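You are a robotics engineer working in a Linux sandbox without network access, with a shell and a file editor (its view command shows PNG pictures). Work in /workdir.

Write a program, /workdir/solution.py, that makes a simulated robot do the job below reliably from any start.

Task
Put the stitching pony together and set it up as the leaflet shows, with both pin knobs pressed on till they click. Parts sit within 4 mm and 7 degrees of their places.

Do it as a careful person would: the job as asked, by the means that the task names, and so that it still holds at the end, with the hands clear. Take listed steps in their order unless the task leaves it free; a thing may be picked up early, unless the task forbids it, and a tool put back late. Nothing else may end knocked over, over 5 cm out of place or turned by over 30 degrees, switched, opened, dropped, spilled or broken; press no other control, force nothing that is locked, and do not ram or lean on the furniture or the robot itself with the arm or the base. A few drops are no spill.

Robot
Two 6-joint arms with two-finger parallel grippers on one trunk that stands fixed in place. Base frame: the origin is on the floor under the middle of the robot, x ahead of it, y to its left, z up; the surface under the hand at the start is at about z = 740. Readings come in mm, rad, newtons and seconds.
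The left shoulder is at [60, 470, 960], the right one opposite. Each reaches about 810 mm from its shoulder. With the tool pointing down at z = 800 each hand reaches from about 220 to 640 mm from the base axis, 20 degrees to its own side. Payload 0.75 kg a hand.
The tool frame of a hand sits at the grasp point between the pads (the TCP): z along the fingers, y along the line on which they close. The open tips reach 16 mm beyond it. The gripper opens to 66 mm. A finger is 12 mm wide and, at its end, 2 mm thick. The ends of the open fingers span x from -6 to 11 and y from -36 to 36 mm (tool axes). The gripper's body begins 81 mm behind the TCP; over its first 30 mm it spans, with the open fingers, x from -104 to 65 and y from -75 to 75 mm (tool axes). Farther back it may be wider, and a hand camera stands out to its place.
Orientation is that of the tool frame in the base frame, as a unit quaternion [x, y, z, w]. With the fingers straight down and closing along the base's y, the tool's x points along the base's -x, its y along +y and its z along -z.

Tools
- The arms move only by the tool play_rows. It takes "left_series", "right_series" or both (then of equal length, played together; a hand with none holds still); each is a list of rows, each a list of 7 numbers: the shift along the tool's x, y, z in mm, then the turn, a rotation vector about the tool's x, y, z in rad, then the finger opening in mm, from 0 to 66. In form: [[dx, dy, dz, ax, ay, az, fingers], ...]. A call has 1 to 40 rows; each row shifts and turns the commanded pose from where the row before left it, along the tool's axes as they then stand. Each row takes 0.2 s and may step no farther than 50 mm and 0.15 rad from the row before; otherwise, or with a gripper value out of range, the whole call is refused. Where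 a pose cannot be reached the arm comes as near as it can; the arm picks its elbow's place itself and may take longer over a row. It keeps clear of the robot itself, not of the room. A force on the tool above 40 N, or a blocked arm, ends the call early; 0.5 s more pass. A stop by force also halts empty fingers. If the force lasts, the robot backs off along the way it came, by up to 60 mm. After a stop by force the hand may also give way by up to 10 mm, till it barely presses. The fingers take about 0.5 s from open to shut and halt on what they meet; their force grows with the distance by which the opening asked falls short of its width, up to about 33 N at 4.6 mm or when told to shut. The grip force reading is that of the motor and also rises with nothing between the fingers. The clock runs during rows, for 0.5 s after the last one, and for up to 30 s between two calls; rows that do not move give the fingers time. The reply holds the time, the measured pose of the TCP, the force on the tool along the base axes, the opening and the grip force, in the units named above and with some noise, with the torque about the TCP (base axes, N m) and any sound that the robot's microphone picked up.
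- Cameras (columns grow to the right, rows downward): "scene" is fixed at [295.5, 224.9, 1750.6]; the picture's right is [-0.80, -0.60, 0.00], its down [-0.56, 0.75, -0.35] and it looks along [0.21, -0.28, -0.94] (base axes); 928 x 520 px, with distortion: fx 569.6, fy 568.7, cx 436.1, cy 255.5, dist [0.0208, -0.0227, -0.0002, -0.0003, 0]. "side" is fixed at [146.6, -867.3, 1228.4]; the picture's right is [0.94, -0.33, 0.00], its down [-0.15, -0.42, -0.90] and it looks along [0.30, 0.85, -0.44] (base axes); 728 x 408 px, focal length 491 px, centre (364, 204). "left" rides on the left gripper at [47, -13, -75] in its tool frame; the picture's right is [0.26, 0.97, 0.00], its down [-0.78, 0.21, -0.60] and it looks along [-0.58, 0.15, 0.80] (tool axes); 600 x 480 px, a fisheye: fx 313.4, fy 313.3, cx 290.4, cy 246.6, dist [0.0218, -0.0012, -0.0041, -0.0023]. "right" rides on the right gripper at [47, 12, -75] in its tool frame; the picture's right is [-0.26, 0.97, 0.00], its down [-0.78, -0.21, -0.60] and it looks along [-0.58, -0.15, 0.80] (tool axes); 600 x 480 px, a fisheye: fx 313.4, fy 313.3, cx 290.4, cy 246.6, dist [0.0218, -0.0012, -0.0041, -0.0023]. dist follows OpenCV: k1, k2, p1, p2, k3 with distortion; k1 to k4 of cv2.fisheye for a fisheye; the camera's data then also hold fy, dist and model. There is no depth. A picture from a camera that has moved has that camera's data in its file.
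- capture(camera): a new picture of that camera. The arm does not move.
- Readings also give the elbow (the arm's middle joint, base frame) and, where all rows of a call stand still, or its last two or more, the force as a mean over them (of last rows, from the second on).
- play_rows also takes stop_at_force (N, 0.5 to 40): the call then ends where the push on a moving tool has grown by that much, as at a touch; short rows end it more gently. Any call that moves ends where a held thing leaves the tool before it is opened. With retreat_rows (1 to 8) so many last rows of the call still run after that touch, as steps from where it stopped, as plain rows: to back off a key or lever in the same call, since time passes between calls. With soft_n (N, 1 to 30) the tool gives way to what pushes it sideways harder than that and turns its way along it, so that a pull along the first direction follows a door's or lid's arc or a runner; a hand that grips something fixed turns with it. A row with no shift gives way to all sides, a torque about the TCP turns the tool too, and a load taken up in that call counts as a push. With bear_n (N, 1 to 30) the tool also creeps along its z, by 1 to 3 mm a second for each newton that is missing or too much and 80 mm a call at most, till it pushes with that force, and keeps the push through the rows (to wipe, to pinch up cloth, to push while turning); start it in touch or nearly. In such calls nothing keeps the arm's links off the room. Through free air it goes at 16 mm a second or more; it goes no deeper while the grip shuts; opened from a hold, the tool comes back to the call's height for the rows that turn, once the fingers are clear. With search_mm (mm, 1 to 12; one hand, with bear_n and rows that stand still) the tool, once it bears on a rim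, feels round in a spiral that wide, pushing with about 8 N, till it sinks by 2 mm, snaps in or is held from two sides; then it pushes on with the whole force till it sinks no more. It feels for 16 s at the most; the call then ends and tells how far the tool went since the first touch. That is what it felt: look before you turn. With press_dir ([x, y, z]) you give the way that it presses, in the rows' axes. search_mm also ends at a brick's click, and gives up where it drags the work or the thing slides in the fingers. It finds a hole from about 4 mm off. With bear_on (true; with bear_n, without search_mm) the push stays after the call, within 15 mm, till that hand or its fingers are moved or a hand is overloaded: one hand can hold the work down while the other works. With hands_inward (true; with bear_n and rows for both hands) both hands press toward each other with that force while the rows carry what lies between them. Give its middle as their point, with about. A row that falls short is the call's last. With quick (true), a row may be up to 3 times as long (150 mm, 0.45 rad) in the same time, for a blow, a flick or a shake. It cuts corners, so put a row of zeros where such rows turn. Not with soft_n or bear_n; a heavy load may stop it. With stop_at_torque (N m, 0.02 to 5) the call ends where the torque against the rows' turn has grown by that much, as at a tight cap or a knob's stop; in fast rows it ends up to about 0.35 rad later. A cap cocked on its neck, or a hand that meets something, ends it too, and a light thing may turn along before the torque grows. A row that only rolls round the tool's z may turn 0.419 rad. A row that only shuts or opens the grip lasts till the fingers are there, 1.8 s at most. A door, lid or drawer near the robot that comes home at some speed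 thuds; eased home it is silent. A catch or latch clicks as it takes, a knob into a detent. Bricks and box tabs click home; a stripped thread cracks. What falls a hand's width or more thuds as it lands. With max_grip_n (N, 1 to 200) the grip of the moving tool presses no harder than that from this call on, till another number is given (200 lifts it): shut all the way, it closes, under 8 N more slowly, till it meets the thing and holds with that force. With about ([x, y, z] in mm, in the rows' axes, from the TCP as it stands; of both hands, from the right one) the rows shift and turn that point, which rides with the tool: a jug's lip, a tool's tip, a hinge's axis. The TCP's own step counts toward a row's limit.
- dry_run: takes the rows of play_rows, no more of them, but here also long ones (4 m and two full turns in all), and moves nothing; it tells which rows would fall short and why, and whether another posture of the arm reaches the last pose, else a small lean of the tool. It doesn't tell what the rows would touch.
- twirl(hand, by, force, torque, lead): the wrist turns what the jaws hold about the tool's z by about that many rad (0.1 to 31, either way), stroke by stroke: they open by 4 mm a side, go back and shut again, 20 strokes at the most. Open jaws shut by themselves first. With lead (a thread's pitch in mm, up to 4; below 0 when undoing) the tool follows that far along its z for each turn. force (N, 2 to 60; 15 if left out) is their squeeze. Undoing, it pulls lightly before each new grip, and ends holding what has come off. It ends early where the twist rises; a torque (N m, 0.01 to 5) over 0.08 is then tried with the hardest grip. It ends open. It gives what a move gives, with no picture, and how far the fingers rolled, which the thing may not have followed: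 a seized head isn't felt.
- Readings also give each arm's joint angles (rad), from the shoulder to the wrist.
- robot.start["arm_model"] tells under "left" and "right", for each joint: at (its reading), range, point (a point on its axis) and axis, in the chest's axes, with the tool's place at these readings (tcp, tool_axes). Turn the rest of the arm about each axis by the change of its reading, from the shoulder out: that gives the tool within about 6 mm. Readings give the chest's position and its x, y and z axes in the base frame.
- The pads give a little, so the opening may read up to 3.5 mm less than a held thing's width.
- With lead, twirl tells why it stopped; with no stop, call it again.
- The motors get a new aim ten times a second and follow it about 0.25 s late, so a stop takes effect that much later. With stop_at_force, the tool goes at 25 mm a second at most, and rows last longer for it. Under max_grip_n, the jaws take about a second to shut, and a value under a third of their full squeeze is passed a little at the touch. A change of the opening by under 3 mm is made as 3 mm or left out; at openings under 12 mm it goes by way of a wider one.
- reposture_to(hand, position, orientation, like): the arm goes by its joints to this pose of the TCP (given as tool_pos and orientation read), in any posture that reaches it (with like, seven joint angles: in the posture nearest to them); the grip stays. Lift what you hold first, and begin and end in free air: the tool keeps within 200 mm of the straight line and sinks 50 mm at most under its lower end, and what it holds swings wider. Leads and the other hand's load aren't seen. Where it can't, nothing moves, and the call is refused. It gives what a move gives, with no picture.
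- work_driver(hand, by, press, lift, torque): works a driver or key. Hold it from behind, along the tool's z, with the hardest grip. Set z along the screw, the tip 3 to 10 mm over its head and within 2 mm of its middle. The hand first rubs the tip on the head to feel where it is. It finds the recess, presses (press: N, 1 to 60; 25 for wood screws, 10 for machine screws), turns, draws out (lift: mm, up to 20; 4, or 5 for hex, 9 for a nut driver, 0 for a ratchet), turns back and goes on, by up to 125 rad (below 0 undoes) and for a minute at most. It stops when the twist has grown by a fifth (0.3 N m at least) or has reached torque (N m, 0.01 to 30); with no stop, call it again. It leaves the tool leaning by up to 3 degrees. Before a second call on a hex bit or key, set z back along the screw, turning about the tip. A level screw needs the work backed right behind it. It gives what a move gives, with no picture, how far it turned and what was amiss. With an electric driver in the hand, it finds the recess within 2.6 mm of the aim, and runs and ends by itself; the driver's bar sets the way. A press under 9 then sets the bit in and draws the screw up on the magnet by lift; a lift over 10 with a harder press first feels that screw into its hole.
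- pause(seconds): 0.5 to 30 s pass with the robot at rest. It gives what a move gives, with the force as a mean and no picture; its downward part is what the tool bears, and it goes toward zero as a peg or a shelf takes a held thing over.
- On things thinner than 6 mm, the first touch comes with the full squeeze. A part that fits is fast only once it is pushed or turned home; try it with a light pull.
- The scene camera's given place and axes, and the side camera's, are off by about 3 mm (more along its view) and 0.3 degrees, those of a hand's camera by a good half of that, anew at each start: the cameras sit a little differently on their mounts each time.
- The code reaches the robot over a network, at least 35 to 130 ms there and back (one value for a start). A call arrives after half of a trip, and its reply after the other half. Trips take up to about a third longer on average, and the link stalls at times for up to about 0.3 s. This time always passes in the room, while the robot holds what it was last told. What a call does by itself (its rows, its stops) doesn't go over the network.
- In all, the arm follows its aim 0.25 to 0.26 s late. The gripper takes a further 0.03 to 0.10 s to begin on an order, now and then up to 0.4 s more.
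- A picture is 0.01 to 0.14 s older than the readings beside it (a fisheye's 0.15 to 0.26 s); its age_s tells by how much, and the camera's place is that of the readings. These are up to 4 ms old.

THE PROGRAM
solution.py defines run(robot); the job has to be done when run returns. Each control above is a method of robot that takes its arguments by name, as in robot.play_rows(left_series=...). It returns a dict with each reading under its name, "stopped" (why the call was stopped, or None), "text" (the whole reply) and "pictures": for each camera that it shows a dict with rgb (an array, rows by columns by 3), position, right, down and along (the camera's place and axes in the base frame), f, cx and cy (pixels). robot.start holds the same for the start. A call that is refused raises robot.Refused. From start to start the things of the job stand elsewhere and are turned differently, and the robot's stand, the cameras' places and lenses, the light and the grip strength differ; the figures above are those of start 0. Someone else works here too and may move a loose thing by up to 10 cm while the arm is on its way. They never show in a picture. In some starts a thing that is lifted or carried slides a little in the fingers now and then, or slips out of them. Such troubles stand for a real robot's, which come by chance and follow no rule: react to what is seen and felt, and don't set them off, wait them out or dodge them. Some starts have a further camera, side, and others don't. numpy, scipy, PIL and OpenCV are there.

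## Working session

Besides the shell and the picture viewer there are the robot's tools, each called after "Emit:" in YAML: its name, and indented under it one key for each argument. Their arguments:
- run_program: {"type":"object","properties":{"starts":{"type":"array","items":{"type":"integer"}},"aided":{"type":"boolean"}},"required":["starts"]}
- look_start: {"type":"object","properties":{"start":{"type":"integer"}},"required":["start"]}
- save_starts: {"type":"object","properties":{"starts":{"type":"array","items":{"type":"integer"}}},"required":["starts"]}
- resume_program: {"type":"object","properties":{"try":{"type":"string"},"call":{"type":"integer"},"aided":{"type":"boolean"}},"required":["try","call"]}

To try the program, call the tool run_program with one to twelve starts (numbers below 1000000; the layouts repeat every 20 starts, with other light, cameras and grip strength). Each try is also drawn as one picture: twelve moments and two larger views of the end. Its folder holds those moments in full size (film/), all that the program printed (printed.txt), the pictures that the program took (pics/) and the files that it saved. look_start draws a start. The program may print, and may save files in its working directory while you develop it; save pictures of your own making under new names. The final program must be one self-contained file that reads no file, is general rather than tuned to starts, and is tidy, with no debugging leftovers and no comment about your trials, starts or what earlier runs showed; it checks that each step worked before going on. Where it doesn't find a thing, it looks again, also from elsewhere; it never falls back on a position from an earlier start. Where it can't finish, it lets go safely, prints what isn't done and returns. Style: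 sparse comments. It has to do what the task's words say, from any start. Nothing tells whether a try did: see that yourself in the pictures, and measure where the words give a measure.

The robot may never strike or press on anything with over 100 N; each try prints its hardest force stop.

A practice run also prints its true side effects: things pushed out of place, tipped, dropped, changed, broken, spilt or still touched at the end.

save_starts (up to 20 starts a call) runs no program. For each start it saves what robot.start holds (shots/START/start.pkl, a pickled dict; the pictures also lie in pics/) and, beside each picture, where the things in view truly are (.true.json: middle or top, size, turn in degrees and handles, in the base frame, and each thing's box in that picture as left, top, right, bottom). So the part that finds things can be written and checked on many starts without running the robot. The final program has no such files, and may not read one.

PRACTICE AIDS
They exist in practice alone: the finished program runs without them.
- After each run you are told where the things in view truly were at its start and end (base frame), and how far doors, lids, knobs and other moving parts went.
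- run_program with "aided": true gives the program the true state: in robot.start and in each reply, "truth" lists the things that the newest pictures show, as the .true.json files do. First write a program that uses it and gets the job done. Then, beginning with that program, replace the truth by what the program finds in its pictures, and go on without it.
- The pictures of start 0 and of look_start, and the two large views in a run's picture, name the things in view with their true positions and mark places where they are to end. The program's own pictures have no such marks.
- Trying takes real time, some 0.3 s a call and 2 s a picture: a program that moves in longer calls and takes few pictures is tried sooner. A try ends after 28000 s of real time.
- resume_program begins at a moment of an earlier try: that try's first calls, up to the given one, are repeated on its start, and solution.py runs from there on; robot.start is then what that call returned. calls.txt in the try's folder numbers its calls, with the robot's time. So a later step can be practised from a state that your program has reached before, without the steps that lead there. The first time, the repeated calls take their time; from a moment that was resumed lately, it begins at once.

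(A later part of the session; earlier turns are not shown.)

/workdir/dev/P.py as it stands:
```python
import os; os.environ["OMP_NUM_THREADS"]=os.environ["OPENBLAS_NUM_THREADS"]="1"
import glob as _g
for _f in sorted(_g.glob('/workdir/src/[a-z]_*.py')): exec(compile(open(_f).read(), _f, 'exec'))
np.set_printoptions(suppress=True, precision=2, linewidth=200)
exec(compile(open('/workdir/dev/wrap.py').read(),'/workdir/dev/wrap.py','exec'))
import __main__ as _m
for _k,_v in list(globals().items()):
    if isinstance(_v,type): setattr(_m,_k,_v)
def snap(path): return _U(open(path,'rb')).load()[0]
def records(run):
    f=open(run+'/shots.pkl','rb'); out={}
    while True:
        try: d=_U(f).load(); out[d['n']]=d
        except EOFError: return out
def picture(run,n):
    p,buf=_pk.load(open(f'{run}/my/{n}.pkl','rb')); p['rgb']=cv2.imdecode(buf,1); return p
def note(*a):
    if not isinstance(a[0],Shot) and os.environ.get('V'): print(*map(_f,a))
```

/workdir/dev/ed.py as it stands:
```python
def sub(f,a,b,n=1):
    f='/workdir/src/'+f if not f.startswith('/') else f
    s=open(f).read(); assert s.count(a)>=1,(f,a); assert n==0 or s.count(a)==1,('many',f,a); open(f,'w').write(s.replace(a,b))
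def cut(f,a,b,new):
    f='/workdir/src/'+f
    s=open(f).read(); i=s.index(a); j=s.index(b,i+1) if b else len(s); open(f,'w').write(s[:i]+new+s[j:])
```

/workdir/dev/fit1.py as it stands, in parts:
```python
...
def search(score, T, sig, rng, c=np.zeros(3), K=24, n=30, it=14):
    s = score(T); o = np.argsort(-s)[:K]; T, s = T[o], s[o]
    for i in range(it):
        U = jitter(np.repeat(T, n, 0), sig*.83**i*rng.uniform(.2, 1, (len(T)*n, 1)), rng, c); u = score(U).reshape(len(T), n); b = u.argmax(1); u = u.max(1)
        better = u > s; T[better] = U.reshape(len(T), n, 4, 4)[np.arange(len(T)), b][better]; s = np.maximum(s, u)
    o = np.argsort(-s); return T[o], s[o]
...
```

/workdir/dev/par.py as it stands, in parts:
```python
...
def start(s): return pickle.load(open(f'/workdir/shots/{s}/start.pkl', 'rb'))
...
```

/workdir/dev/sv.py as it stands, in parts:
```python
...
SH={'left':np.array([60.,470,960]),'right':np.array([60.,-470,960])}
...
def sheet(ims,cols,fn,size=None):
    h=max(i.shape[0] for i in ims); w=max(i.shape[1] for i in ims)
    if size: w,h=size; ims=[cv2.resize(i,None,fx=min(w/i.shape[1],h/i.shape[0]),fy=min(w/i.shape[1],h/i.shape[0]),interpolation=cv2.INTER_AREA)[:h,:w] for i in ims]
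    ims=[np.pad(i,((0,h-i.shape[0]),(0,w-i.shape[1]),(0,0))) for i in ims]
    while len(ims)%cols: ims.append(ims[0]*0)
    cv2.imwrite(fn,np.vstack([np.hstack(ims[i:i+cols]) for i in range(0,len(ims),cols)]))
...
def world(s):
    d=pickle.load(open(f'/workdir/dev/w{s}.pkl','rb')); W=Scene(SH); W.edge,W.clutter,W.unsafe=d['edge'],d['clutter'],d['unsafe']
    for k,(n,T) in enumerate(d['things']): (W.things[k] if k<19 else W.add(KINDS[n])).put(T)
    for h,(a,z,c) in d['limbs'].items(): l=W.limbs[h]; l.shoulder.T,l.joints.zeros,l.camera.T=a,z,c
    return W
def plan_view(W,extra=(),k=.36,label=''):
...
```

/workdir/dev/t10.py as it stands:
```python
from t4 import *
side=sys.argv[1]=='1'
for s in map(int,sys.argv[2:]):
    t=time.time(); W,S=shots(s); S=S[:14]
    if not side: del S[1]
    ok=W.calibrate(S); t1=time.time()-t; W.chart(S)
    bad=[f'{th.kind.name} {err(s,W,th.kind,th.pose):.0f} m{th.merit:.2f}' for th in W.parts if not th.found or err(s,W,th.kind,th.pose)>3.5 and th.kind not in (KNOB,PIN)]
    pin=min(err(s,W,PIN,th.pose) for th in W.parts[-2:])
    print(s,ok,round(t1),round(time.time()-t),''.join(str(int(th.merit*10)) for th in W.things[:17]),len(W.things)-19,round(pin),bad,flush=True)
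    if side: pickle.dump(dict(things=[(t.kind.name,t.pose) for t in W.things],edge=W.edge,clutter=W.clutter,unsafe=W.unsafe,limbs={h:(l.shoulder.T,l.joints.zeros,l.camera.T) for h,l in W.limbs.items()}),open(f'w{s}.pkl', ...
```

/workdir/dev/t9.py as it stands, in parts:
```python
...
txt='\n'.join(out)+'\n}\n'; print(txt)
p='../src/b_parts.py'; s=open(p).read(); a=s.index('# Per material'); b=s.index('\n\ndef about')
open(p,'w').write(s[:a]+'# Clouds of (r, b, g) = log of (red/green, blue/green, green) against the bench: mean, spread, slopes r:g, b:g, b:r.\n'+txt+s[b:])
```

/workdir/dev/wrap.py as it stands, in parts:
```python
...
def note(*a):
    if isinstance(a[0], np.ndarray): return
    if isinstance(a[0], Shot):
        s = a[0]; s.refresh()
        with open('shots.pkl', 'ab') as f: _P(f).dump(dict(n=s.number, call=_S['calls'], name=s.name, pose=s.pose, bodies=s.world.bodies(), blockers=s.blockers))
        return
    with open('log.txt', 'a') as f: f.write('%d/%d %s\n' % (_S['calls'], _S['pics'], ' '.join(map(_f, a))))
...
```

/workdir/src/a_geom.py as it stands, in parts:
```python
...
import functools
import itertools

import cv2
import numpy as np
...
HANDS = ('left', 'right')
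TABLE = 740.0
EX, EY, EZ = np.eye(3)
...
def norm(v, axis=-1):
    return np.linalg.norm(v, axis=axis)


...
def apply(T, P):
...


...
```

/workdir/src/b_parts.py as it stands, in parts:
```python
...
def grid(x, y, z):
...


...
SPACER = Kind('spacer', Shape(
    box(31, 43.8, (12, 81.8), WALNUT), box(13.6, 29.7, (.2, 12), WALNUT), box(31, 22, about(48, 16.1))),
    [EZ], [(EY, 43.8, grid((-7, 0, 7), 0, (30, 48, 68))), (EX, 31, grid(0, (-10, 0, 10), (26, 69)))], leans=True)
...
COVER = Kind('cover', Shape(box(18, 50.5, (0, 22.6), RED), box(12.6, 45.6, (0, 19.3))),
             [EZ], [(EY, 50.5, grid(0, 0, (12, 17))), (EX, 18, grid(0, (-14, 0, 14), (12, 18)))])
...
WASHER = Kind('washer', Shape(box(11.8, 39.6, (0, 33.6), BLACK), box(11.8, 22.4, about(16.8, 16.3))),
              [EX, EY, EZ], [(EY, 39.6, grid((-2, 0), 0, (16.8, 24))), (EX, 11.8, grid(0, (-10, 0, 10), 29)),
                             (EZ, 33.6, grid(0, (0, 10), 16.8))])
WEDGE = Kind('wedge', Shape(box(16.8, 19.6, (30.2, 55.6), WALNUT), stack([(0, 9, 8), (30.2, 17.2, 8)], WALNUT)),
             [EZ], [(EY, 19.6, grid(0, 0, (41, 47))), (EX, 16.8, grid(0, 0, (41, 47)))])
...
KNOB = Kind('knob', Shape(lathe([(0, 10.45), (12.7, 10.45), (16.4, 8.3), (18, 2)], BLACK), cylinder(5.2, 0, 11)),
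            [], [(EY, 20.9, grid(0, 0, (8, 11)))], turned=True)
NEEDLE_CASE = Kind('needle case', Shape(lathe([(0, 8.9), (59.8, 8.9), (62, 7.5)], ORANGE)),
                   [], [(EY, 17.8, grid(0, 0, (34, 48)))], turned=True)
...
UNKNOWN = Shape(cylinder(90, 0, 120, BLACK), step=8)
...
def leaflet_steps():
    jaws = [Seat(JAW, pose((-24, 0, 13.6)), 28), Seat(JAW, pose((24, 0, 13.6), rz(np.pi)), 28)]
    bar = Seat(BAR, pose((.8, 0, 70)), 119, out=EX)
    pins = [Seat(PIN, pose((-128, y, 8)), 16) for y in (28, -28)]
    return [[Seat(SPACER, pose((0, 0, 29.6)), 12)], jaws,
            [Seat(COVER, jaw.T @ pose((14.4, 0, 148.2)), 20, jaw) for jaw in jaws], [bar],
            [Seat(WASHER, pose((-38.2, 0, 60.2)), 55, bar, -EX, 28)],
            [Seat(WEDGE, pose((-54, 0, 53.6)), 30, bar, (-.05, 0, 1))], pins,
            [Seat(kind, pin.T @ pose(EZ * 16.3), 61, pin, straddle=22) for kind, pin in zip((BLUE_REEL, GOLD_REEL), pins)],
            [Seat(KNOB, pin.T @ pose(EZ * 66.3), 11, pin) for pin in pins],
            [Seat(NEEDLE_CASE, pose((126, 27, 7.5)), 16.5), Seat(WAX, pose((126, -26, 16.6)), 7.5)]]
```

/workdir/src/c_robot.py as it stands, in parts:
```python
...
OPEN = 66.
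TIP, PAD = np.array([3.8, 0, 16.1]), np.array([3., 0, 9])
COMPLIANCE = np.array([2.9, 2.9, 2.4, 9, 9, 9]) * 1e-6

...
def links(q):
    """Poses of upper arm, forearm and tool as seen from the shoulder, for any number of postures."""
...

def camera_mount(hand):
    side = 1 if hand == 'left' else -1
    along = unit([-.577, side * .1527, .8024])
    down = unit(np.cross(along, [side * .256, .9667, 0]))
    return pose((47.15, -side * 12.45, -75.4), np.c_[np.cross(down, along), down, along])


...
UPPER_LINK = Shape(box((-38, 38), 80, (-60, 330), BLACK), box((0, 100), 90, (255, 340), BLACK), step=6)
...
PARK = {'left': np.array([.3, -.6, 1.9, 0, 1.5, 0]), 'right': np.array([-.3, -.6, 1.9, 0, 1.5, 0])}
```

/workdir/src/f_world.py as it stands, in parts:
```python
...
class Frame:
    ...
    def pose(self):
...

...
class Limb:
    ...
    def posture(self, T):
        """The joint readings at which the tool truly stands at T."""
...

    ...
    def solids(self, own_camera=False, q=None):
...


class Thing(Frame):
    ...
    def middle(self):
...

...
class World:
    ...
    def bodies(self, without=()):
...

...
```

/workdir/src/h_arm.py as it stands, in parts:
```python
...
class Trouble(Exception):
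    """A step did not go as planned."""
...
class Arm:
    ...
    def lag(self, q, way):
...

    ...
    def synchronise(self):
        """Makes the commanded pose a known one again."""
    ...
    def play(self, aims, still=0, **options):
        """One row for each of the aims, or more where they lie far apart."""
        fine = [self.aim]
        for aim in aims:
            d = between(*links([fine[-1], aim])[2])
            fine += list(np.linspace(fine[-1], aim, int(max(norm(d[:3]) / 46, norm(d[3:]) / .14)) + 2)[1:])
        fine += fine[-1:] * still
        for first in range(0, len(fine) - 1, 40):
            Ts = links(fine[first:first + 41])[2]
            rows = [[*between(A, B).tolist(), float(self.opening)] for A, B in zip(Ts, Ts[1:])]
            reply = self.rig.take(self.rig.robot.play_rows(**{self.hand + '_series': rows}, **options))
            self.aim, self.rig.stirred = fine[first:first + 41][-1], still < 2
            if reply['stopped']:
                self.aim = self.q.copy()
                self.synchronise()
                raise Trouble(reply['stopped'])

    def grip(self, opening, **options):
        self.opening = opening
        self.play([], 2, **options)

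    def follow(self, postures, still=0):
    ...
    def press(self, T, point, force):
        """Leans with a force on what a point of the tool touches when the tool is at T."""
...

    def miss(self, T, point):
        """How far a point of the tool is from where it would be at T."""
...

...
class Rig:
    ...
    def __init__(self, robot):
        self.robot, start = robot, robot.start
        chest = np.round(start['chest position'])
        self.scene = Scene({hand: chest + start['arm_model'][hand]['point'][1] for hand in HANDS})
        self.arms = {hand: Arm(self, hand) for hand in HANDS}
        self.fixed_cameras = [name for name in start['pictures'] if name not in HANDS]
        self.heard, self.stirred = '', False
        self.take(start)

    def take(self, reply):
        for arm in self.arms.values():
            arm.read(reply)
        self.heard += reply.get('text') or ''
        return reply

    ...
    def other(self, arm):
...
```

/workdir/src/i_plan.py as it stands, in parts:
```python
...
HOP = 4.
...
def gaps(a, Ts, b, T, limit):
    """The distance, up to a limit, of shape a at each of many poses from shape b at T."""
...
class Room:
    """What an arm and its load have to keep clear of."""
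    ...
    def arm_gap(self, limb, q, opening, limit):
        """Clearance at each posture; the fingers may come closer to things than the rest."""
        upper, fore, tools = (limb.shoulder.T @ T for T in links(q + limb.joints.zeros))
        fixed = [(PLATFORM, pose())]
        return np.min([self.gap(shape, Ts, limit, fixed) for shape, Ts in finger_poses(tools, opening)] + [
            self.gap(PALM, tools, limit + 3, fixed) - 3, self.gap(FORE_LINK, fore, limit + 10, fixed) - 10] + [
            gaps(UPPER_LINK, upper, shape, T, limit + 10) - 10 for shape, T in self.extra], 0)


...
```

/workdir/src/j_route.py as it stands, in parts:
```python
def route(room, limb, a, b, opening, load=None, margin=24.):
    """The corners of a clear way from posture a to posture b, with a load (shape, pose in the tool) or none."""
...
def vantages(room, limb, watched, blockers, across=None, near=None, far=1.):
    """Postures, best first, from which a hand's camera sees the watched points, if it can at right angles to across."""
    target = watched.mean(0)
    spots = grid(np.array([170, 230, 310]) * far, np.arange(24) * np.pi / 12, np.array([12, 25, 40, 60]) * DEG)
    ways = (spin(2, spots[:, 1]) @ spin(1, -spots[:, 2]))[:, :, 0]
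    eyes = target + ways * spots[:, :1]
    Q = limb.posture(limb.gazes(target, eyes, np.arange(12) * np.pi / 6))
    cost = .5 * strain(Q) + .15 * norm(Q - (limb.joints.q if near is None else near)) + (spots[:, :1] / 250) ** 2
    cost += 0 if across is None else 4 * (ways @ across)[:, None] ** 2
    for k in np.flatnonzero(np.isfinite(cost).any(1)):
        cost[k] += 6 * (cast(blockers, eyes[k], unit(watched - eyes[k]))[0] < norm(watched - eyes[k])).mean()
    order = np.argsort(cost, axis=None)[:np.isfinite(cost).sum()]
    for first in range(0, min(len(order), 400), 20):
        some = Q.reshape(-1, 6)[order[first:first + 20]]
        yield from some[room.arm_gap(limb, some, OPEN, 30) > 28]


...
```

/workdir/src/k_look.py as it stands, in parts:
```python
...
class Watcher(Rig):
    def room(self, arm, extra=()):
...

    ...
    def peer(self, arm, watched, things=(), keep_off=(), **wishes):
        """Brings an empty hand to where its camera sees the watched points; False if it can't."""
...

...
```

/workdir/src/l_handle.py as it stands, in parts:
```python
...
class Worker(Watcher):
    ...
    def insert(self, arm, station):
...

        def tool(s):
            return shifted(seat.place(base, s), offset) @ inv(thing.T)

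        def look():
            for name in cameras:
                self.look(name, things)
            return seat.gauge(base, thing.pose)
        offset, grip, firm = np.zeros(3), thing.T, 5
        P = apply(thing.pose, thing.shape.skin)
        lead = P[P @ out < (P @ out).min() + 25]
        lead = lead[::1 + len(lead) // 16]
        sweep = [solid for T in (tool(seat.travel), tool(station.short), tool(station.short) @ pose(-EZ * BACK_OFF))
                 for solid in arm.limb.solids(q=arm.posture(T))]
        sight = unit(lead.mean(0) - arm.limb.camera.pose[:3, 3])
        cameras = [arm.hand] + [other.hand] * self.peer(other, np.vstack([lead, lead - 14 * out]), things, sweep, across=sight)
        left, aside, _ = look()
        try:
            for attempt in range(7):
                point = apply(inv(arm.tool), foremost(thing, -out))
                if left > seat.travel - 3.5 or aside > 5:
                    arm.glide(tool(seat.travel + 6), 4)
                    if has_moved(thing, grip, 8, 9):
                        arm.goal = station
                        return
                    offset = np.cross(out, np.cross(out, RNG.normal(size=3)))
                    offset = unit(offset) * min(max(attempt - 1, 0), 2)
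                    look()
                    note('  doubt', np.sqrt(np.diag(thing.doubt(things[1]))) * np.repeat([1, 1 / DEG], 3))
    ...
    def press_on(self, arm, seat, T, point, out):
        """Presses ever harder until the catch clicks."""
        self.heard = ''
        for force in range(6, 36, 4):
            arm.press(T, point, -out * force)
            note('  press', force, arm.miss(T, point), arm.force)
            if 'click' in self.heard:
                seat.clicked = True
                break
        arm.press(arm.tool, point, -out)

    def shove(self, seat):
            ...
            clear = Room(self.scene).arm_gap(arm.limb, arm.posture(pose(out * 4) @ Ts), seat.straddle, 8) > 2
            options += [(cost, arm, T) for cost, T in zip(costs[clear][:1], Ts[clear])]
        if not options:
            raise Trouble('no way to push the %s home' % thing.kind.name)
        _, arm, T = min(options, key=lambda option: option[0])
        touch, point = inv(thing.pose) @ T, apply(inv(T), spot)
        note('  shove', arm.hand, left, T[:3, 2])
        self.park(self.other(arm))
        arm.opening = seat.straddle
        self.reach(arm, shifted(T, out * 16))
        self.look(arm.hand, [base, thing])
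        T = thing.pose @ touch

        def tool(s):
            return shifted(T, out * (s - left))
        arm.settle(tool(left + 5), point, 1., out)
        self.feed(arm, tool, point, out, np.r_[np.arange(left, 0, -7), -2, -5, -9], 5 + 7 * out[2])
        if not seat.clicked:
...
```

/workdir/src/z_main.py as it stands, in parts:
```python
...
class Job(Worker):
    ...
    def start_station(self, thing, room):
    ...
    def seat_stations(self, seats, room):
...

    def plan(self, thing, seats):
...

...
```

```bash
cd /workdir/dev
python3 - <<'EOF'
from ed import *
sub('c_robot.py','''def camera_mount(hand):''','''def trunk_gap(origin, q):
    """How far the hand is from where the robot holds it off its own trunk."""
    tool = links(q)[2]
    P = HAND_BALLS[:, :3] @ tool[..., :3, :3].swapaxes(-1, -2) + tool[..., None, :3, 3] + origin
    ledge = norm(np.maximum(P[..., ::2] - (159, 824), 0)) - HAND_BALLS[:, 3]
    post = np.hypot(norm(P[..., 1, :2] - origin[:2]), np.maximum(P[..., 1, 2] - 834, 0)) - 194
    return np.minimum(ledge.min(-1), post)


def camera_mount(hand):''')
sub('c_robot.py','''COMPLIANCE =''','''HAND_BALLS = np.array([(0, 0, -48, 76), (-4, 0, -104, 88), (-100, 0, -113, 37)], float)
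COMPLIANCE =''')
sub('i_plan.py','''            gaps(UPPER_LINK, upper, shape, T, limit + 10) - 10 for shape, T in self.extra], 0)''',
'''            gaps(UPPER_LINK, upper, shape, T, limit + 10) - 10 for shape, T in self.extra] + [trunk_gap(limb.origin, q)], 0)''')
sub('h_arm.py','''                raise Trouble(reply['stopped'])
''','''                raise Trouble(reply['stopped'])
            if 'out of reach' in reply['text']:
                self.aim = self.q - self.lag(self.q, self.way)
                self.synchronise()
                raise Trouble('the %s arm was held back' % self.hand)
''')
sub('h_arm.py',"self.heard, self.stirred = '', False","self.clicked, self.stirred = False, False")
sub('h_arm.py',"        self.heard += reply.get('text') or ''\n","        self.clicked |= bool(re.search('heard:.*(snap|click)', reply.get('text') or ''))\n")
sub('a_geom.py','import itertools\n','import itertools\nimport re\n')
sub('b_parts.py','EZ * 66.3), 11, pin','EZ * 67.6), 10, pin')
EOF
sed -n '/^34\/16/,/^40\/21 PLAN/p' ../runs/020_start28/log.txt | cut -c1-200; sed -n '/^1005\//,/^1049\//p' ../runs/020_start28/log.txt | cut -c1-160
```

```text
34/16 PLAN spacer (left) 4.04 grasp [-3.9 0.0 49.6] [0.4 0.0 -0.9] 43.80
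34/16 == advance cpu 27.47 t 65.90
38/20 HINT spacer True 0.86 [318.4 230.5 781.0]
39/20 travel right miss [-1.7 -6.1 6.3 3.7 3.4 -2.4]
40/21     look right base (True 0 0.97 74 0.46) [0.0 0.0 -0.0 0.0 -0.0 -0.0]
40/21 FOUND spacer True 0.85 [318.4 229.6 781.0] [0.0 0.0 1.0]
40/21 PLAN spacer (left) 4.04 grasp [-3.9 0.0 49.6] [0.4 0.0 -0.9] 43.80
```

```bash
cd /workdir/dev && sed -n '/^40\/21 PLAN/,/^48\//p' ../runs/020_start28/log.txt | cut -c1-200 | head; awk -F/ '$1>=1000 && $1<=1045' ../runs/020_start28/log.txt | grep -v settle | cut -c1-160; cat > t17.py <<'EOF'
from sv import *
job=snap('../runs/020_start28/snap34.pkl'); W=job.scene; th=W.parts[3]; arm=job.arms['left']
print(arm.q, [trunk_gap(SH[h],PARK[h]) for h in HANDS])
w=apply(th.pose,th.shape.face[:16]); blockers=W.bodies([th])+job.other(arm).limb.solids()
for q in itertools.islice(vantages(job.room(arm),arm.limb,w,blockers),6): print(q, route(job.room(arm),arm.limb,arm.q,q,OPEN))
EOF
python3 t17.py
```

```text
40/21 PLAN spacer (left) 4.04 grasp [-3.9 0.0 49.6] [0.4 0.0 -0.9] 43.80
41/21 travel right miss [-6.7 0.5 4.1 0.4 -4.0 -5.0]
42/21 travel left miss [0.2 -1.8 1.4 2.1 2.0 5.1]
43/22     look left base (True 0 0.95 152 1.06) [0.0 -0.0 0.0 0.0 0.0 0.0]
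43/22     look left spacer (True 0 0.97 98 0.35) [0.5 -0.1 0.0 -0.0 -0.0 -0.2]
46/23     look left spacer (True 0 0.96 98 0.84) [0.1 -0.1 -0.0 -0.0 -0.0 0.0]
46/23   settle 0 [1.5 -0.2 1.6] 0.21 [2.1 0.5 -7.5 0.3 8.1 5.2]
47/23   settle 0 [-0.6 0.7 0.6] 0.09 [-0.1 -3.0 3.2 0.6 0.6 0.7]
49/24     look left spacer (True 0 0.97 98 0.93) [0.0 -0.1 -0.0 -0.0 -0.0 0.0]
50/24   gripped 43.40 43.80
1002/345   feed 10.00 [0.5 -0.7 1.4] [-6.4 -12.3 2.9]
1003/345   feed 6.50 [0.4 1.6 3.7] [-1.4 -4.6 3.2]
1004/345   feed 3.00 [0.5 1.3 5.6] [0.3 -0.6 1.7]
1006/346     look right base (True 0 0.97 75 0.54) [0.0 -0.0 0.0 -0.0 -0.0 -0.0]
1006/346     look right reel pin None [0.0 0.0 0.0 0.0 0.0 0.0]
1006/346     look right knob (True 0 0.86 30 0.58) [-0.0 0.0 0.2 0.5 0.4 -0.0]
1007/347     look left base (True 0 0.74 154 0.34) [0.0 -0.0 -0.0 0.0 -0.0 0.0]
1007/347     look left reel pin None [0.0 0.0 0.0 0.0 0.0 0.0]
1007/347     look left knob (True 0 0.71 26 0.77) [0.2 -0.2 0.2 -0.7 -0.6 -0.0]
1007/347   gauge 8.18 0.99 0.31
1010/348     look right base (True 0 0.97 65 0.27) [0.0 -0.0 0.0 0.0 -0.0 -0.0]
1010/348     look right reel pin None [0.0 0.0 0.0 0.0 0.0 0.0]
1010/348     look right knob (True 0 0.77 30 0.65) [-0.1 0.1 0.2 0.7 0.5 -0.0]
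1011/349     look left base (True 0 0.75 155 0.22) [-0.0 0.0 -0.0 -0.0 -0.0 0.0]
1011/349     look left reel pin (True 0 0.73 20 0.65) [0.1 0.1 -0.1 0.1 -0.2 -0.0]
1011/349     look left knob (True 0 0.75 22 1.24) [0.1 -0.1 -0.5 -0.8 -0.7 -0.0]
1011/349   doubt [0.6 0.5 0.4 1.3 1.2 3.0]
1018/349   feed 10.00 [0.7 0.2 1.9] [-0.4 -2.0 1.3]
1019/349   feed 6.50 [-0.2 -1.3 -3.1] [1.0 -0.5 2.0]
1020/349   feed 3.00 [-0.1 -1.2 -0.2] [0.0 1.1 3.6]
1021/349   feed -2.50 [0.5 -0.3 4.8] [-3.7 -7.2 6.4]
1023/350     look right base (True 0 0.97 79 0.34) [0.0 -0.0 0.0 0.0 -0.0 -0.0]
1023/350     look right reel pin None [0.0 0.0 0.0 0.0 0.0 0.0]
1023/350     look right knob (True 0 0.84 30 0.69) [-0.1 0.1 0.1 0.8 0.5 -0.0]
1024/351     look left base (True 0 0.75 154 0.27) [0.0 -0.0 -0.0 0.0 -0.0 0.0]
1024/351     look left reel pin None [0.0 0.0 0.0 0.0 0.0 0.0]
1024/351     look left knob (False 0 0.42 25 0.80) [0.0 0.0 0.0 0.0 0.0 0.0]
1024/351   gauge 2.47 0.54 1.11
1025/351   press 6 [-1.4 0.1 2.4] [-2.9 -8.6 11.3]
1026/351   press 10 [-0.4 -0.3 1.9] [-1.0 -0.9 14.2]
1027/351   TEXT None (heard: snap)
1027/351   press 14 [-0.4 -0.2 1.4] [-3.5 -7.1 16.1]
1028/351   press 18 [-0.6 -0.3 1.3] [3.8 6.7 19.7]
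1029/351   press 22 [-0.9 -0.7 1.2] [0.4 -1.5 22.6]
1030/351   press 26 [-1.6 -0.8 0.7] [-6.0 -11.0 23.7]
1031/351   press 30 [-1.7 -0.4 0.6] [-0.3 -2.8 28.4]
1032/351   press 34 [-1.5 -0.4 0.3] [-2.8 -6.5 32.5]
1035/352     look right base (True 0 0.96 80 0.67) [-0.0 0.0 0.0 0.0 -0.0 -0.0]
1035/352     look right reel pin None [0.0 0.0 0.0 0.0 0.0 0.0]
1035/352     look right knob (True 0 0.79 30 1.51) [-0.2 0.3 0.4 1.7 1.1 -0.0]
1036/353     look left base (True 0 0.74 154 0.17) [0.0 0.0 -0.0 0.0 -0.0 0.0]
1036/353     look left reel pin None [0.0 0.0 0.0 0.0 0.0 0.0]
1036/353     look left knob (False 0 0.50 24 0.57) [0.0 0.0 0.0 0.0 0.0 0.0]
1041/354     look right base (True 0 0.93 67 0.81) [0.0 0.0 0.0 -0.0 -0.0 -0.0]
1041/354     look right reel pin None [0.0 0.0 0.0 0.0 0.0 0.0]
1041/354     look right knob (True 0 0.90 49 1.23) [-0.1 1.2 0.8 -0.1 0.9 0.0]
1042/355     look left base (True 0 0.75 155 0.38) [0.0 0.0 -0.0 0.0 -0.0 -0.0]
1042/355     look left reel pin None [0.0 0.0 0.0 0.0 0.0 0.0]
1042/355     look left knob (True 0 0.85 39 0.66) [-0.0 0.1 -0.4 -0.1 -0.4 0.1]
1042/355   SEATED knob (True True) [1.4 0.6 1.8] [0.0 0.0 2.0 1.3 0.6 0.7]
1042/355 == advance cpu 102.98 t 1291.90
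1045/357 travel right miss [-18.0 -1.6 -2.1 19.1 9.6 -17.5]
[ 0.30 -0.60  1.89 -0.00  1.50  0.00] [np.float64(254.1060176924152), np.float64(254.1060176924152)]
[-0.25  0.43  2.02 -0.73  1.19  0.20] [array([-0.25,  0.43,  2.02, -0.73,  1.19,  0.20])]
[-0.31  0.53  1.82 -0.59  1.35  0.24] [array([-0.31,  0.53,  1.82, -0.59,  1.35,  0.24])]
[-0.23  0.49  1.96 -0.74  1.26 -0.10] [array([-0.23,  0.49,  1.96, -0.74,  1.26, -0.10])]
[-0.34  0.43  1.92 -0.56  1.23  0.51] [array([-0.34,  0.43,  1.92, -0.56,  1.23,  0.51])]
[-0.30  0.33  2.10 -0.70  1.07  0.44] [array([-0.30,  0.33,  2.10, -0.70,  1.07,  0.44])]
[-0.30  0.59  1.75 -0.60  1.42 -0.08] [array([-0.30,  0.59,  1.75, -0.60,  1.42, -0.08])]
```

```bash
cd /workdir/dev && cat > t17.py <<'EOF'
from sv import *
job=snap('../runs/020_start28/snap34.pkl'); W=job.scene; th=W.parts[3]; arm=job.arms['left']
th.found=True
job.go=lambda arm,q: print('go',q,route(job.room(arm),arm.limb,arm.q,q,OPEN))
hop=job.plan(th,job.steps[0])[0]
near=arm.posture(hop.start.T@hop.grasp@pose(-EZ*40)); print(near)
print(job.peer(arm,apply(th.pose,th.shape.face[:16]),[th],near=near))
spot=th.middle
print(job.peer(arm, spot + grid((-25, 25), (-25, 25), 0), keep_off=[(UNKNOWN, pose(np.r_[spot[:2], TABLE]))], far=1.3))
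EOF
python3 t17.py; head -40 ../runs/020_start28/log.txt | cut -c1-150 | tail -24
```

```text
[-0.78  0.54  1.66  0.06  1.33  0.10]
False
False
32/14 travel right miss [-4.6 1.4 -1.9 1.7 2.3 -4.9]
32/14 == advance cpu 26.57 t 65.90
34/16 PLAN spacer (left) 4.04 grasp [-3.9 0.0 49.6] [0.4 0.0 -0.9] 43.80
34/16 == advance cpu 27.47 t 65.90
38/20 HINT spacer True 0.86 [318.4 230.5 781.0]
39/20 travel right miss [-1.7 -6.1 6.3 3.7 3.4 -2.4]
40/21     look right base (True 0 0.97 74 0.46) [0.0 0.0 -0.0 0.0 -0.0 -0.0]
40/21 FOUND spacer True 0.85 [318.4 229.6 781.0] [0.0 0.0 1.0]
40/21 PLAN spacer (left) 4.04 grasp [-3.9 0.0 49.6] [0.4 0.0 -0.9] 43.80
41/21 travel right miss [-6.7 0.5 4.1 0.4 -4.0 -5.0]
42/21 travel left miss [0.2 -1.8 1.4 2.1 2.0 5.1]
43/22     look left base (True 0 0.95 152 1.06) [0.0 -0.0 0.0 0.0 0.0 0.0]
43/22     look left spacer (True 0 0.97 98 0.35) [0.5 -0.1 0.0 -0.0 -0.0 -0.2]
46/23     look left spacer (True 0 0.96 98 0.84) [0.1 -0.1 -0.0 -0.0 -0.0 0.0]
46/23   settle 0 [1.5 -0.2 1.6] 0.21 [2.1 0.5 -7.5 0.3 8.1 5.2]
47/23   settle 0 [-0.6 0.7 0.6] 0.09 [-0.1 -3.0 3.2 0.6 0.6 0.7]
49/24     look left spacer (True 0 0.97 98 0.93) [0.0 -0.1 -0.0 -0.0 -0.0 0.0]
50/24   gripped 43.40 43.80
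51/25     look left spacer (True 0 0.97 98 0.40) [0.0 -0.0 -0.2 0.1 -0.0 0.1]
54/26     look left spacer (True 0 0.98 98 0.18) [-0.0 -0.0 -0.1 -0.0 0.0 0.0]
54/26   lifted 43.40 [1.5 -0.1 0.1 -0.1 0.1 0.1]
54/26 == advance cpu 32.48 t 120.50
54/26   deliver spacer seat [486.6 5.3 769.6] [-0.0 -0.0 1.0]
55/26 travel left miss [0.1 -2.0 7.0 -1.6 -6.7 5.0]
```

```bash
cd /workdir/dev && python3 - <<'EOF'
from ed import *
sub('j_route.py','''    for first in range(0, min(len(order), 400), 20):
        some = Q.reshape(-1, 6)[order[first:first + 20]]''','''    for first in range(0, len(order), 40):
        some = Q.reshape(-1, 6)[order[first:first + 40]]''')
sub('l_handle.py','''        self.heard = ''
        for force in range(6, 36, 4):
            arm.press(T, point, -out * force)
            note('  press', force, arm.miss(T, point), arm.force)
            if 'click' in self.heard:
                seat.clicked = True
                break
''','''        for force in range(6, 36, 4):
            if not self.clicked:
                arm.press(T, point, -out * force)
                note('  press', force, arm.miss(T, point), arm.force)
        seat.clicked = self.clicked
''')
sub('l_handle.py',"offset, grip, firm = np.zeros(3), thing.T, 5","offset, grip, firm, self.clicked = np.zeros(3), thing.T, 5, False")
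sub('l_handle.py',"if left > seat.travel - 3.5 or aside > 5:","if not self.clicked and (left > seat.travel - 3.5 or aside > 5):")
sub('l_handle.py',"        arm.opening = seat.straddle\n","        arm.opening, self.clicked = seat.straddle, False\n")
EOF
cat > t13.py <<'EOF'
from sv import *
import sys
def fake(s):
    job=Job.__new__(Job); job.scene=W=world(s); W.things=W.things[:21]; job.steps=leaflet_steps(); job.seats=[x for st in job.steps for x in st]; return job,W
if __name__=='__main__':
  for s in map(int,sys.argv[1:]):
    job,W=fake(s); t=time.time(); out=[]
    for step in job.steps:
        todo=list(step)
        while todo:
            best=None
            for th in [p for p in W.parts if not p.seat and any(p.kind is x.kind for x in todo)]:
                seats=[x for x in todo if x.kind is th.kind]
                hops=job.plan(th,seats)
                if hops and (best is None or hops[0].cost<best[0][0].cost): best=(hops,th,hops[-1].end.seat)
                last=(th,seats)
            if best: hops,th,seat=best; out.append(th.kind.name[:3]+''.join(h.hand[0].upper() for h in hops)+f'{hops[0].cost-HOP*len(hops):.0f}')
            else:
                th,seats=last; seat=seats[0]; room=Room(W,[th])
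                out.append(f'FAIL({th.kind.name} {th.middle[:2].astype(int)} pick{int(bool(job.start_station(th,room).best()))} seat{[int(bool(g.best())) for g in job.seat_stations(seats,room)]})')
            th.T=W.base.pose@seat.T; th.seat,seat.thing=seat,th; todo.remove(seat)
    print(s,round(time.time()-t),' '.join(out),flush=True)
EOF
(python3 t13.py 0 1 2 3 4 5 6 7 8 9 > /tmp/a.txt &  python3 t13.py 10 11 12 13 14 15 16 17 18 19 > /tmp/b.txt; wait); cat /tmp/a.txt /tmp/b.txt
```

```text
0 27 spaL2 jawL1 jawLL11 covR4 covRR5 draR4 wasRL6 wedLLL11 reeL0 reeL0 golR1 bluRL1 knoL2 knoR2 neeR0 beeR1
1 25 spaL0 jawL1 FAIL(jaw [663 230] pick0 seat[1]) covRR4 covRL6 draR4 FAIL(washer [582  33] pick0 seat[1]) wedL1 reeL0 reeL0 golR1 bluRL1 knoL2 knoR2 neeLR2 beeLR4
2 22 spaL0 jawL1 jawLL22 covR6 covRR6 draR5 wasL4 FAIL(wedge [ 503 -307] pick0 seat[1]) reeL0 reeL0 bluRL1 golRL1 knoL1 knoL2 beeR1 FAIL(needle case [ 295 -132] pick1 seat[1])
3 25 spaR0 jawL1 jawLL23 covR4 covRR4 draR4 wasLL4 wedRL7 reeL0 reeL0 golR1 bluRL1 knoR2 knoRL3 beeR1 FAIL(needle case [405 -53] pick1 seat[1])
4 32 spaL0 jawL0 jawLL23 covRLL6 FAIL(cover [ 521 -231] pick1 seat[1]) draRR24 wasRL4 wedL1 reeL0 reeL0 bluRL1 golRL1 knoL1 knoRL7 beeR4 FAIL(needle case [425 186] pick1 seat[1])
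5 12 spaL0 jawL1 jawL5 covR4 covR5 draR4 wasL2 wedL1 reeL0 reeL0 golR1 bluRL1 knoR2 knoL3 beeR1 neeLR2
6 19 spaL0 jawL1 jawL5 covRL5 FAIL(cover [624 -31] pick0 seat[1]) FAIL(draw bar [320 -66] pick1 seat[0]) FAIL(washer [654 114] pick0 seat[1]) wedL1 reeL0 reeL0 bluL0 golRL1 knoL2 FAIL(knob [622  31] pick0 seat[1]) beeR2 FAIL(needle case [418 221] pick1 seat[1])
7 17 spaL1 jawL5 FAIL(jaw [629 -43] pick0 seat[1]) covR4 covR4 draR4 wasLL4 wedL1 reeL0 reeL0 golR0 bluRL1 knoR1 knoR4 neeR0 beeR1
8 26 spaL0 jawL1 jawLL23 covL5 covRL7 draR4 wasRL4 wedRL8 reeL0 reeL0 golR1 bluRL1 knoR2 knoRL3 beeR1 FAIL(needle case [585  -9] pick0 seat[1])
9 27 spaL0 FAIL(jaw [716 347] pick0 seat[1, 1]) FAIL(jaw [632 117] pick0 seat[1]) covR5 FAIL(cover [ 627 -193] pick1 seat[1]) draR5 wasRL4 wedRL8 reeL0 reeL0 bluRL1 golRL1 knoL1 knoRL4 beeR2 FAIL(needle case [314 188] pick1 seat[1])
10 19 spaL0 jawL4 FAIL(jaw [766 347] pick0 seat[0]) FAIL(cover [ 326 -173] pick1 seat[0, 1]) FAIL(cover [ 602 -155] pick1 seat[1]) draRL26 FAIL(washer [474 181] pick1 seat[0]) FAIL(wedge [ 469 -242] pick1 seat[0]) reeL1 reeLR3 bluR0 golR1 knoR1 knoR2 FAIL(beeswax [396  15] pick1 seat[0]) FAIL(needle case [354 -58] pick1 seat[1])
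11 19 spaL0 jawL1 jawLL23 covR5 covR5 draR4 wasRL4 wedL1 reeL0 reeL0 golR1 bluRL1 knoR2 knoRL3 neeR0 beeLR4
12 22 spaLL1 jawL0 jawLL21 covR4 covLL6 draR4 wasRL4 wedL1 reeL0 reeL0 golR0 bluRL1 knoL1 knoR2 neeR0 beeR1
13 33 spaL0 jawL1 jawL4 covLL8 covRL9 FAIL(draw bar [338 -30] pick1 seat[0]) wasRL4 wedL1 reeL0 reeL0 bluL0 golL1 knoL1 knoRL2 beeR3 FAIL(needle case [570 151] pick1 seat[1])
14 31 FAIL(spacer [389 373] pick0 seat[1]) jawL1 jawL4 covRL5 covLL5 draRR24 wasRL5 wedRL6 reeL0 reeL0 bluRL1 golRL1 knoRL2 FAIL(knob [632  83] pick0 seat[1]) beeR1 FAIL(needle case [317  72] pick1 seat[1])
15 15 spaR0 jawL1 jawL4 covR4 covRR5 draRLL17 wasR3 wedR1 reeR0 reeR0 golR0 bluR1 knoR1 knoR3 beeRL3 FAIL(needle case [300 181] pick1 seat[1])
16 32 spaL2 jawL1 jawL4 covLL6 FAIL(cover [ 481 -223] pick1 seat[1]) FAIL(draw bar [335 -87] pick1 seat[0]) wasL4 wedRL7 reeL0 reeL0 bluL1 golRL1 knoL1 knoRL3 beeR2 FAIL(needle case [495 188] pick1 seat[1])
17 31 FAIL(spacer [739 362] pick0 seat[1]) jawL1 jawL3 covRLL6 FAIL(cover [ 762 -289] pick0 seat[1]) FAIL(draw bar [413 -87] pick1 seat[0]) wasL3 wedRL8 reeL0 reeL0 golL1 bluRL1 knoRL3 knoRL7 beeR3 FAIL(needle case [487  -2] pick1 seat[1])
18 37 spaL0 jawL1 jawLL22 covRR4 covRR7 draR4 wasRL4 wedRL8 reeL0 reeL0 bluL0 golR1 knoR2 knoRL4 FAIL(beeswax [586 -21] pick0 seat[1]) FAIL(needle case [ 598 -148] pick1 seat[1])
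19 29 spaL0 jawL0 jawL1 covL5 covRLL7 draR5 wasL3 wedL1 reeL0 reeL0 golRL1 bluRL1 knoL1 knoRL2 beeR2 neeLR2
```

```bash
cd /workdir/dev && (python3 t10.py 1 0 1 2 3 4 5 6 7 8 9 > /tmp/a.txt &  python3 t10.py 1 10 11 12 13 14 15 16 17 18 19 > /tmp/b.txt; wait); cat /tmp/a.txt /tmp/b.txt; cat > t14.py <<'EOF'
from sv import *
ims=[]
for s in range(20):
    W=world(s); W.things=W.things[:21]
    print(s,[(t.kind.name,t.pose[2,:3].round(1).tolist()) for t in W.parts if t.kind in (NEEDLE_CASE,KNOB,COVER,WEDGE,WASHER,SPACER) and t.pose[2,2]<.9],flush=True)
    ims.append(plan_view(W,label=s))
sheet(ims,4,'/workdir/v/a.png')
EOF
python3 t14.py
```

```text
0 True 12 34 87788879978988888 2 1 []
1 True 11 36 88788779877998888 2 1 []
2 True 10 31 98778988987988789 2 1 []
3 True 11 33 98788788977988888 2 1 []
4 True 11 35 87787889987888898 2 2 []
5 True 10 31 88778889987978898 2 1 []
6 True 13 41 98887889987888898 2 1 []
7 True 12 37 97888888977988889 3 1 ['blue reel 6 m0.72']
8 True 12 37 77798879987988888 2 1 []
9 True 11 32 98788989877988889 2 1 []
10 True 10 32 98888889987988897 2 1 []
11 True 12 35 87688888877987889 2 1 []
12 True 13 36 77678889977888889 2 1 []
13 True 11 30 88788889877988899 2 2 []
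14 True 11 37 98787888977988888 2 1 []
15 True 12 36 97787889987988898 2 1 []
16 True 11 33 98788889877988889 2 1 []
17 True 10 30 88888888977987989 2 1 []
18 True 12 36 88888989977985898 3 1 []
19 True 11 34 87788789988898888 2 1 []
0 [('spacer', [1.0, -0.0, 0.1]), ('wedge', [-0.0, -1.0, 0.0])]
1 []
2 [('spacer', [-1.0, 0.0, 0.0])]
3 []
4 []
5 [('washer', [-0.0, 0.0, -1.0])]
6 []
7 []
8 []
9 []
10 [('washer', [0.0, 0.0, -1.0])]
11 []
12 [('spacer', [-1.0, -0.0, 0.0])]
13 []
14 [('spacer', [0.0, 1.0, 0.0]), ('washer', [-0.0, -0.0, -1.0])]
15 []
16 [('spacer', [-0.0, 1.0, 0.0])]
17 []
18 []
19 [('spacer', [-1.0, 0.0, 0.0]), ('washer', [0.0, -0.0, -1.0])]
```

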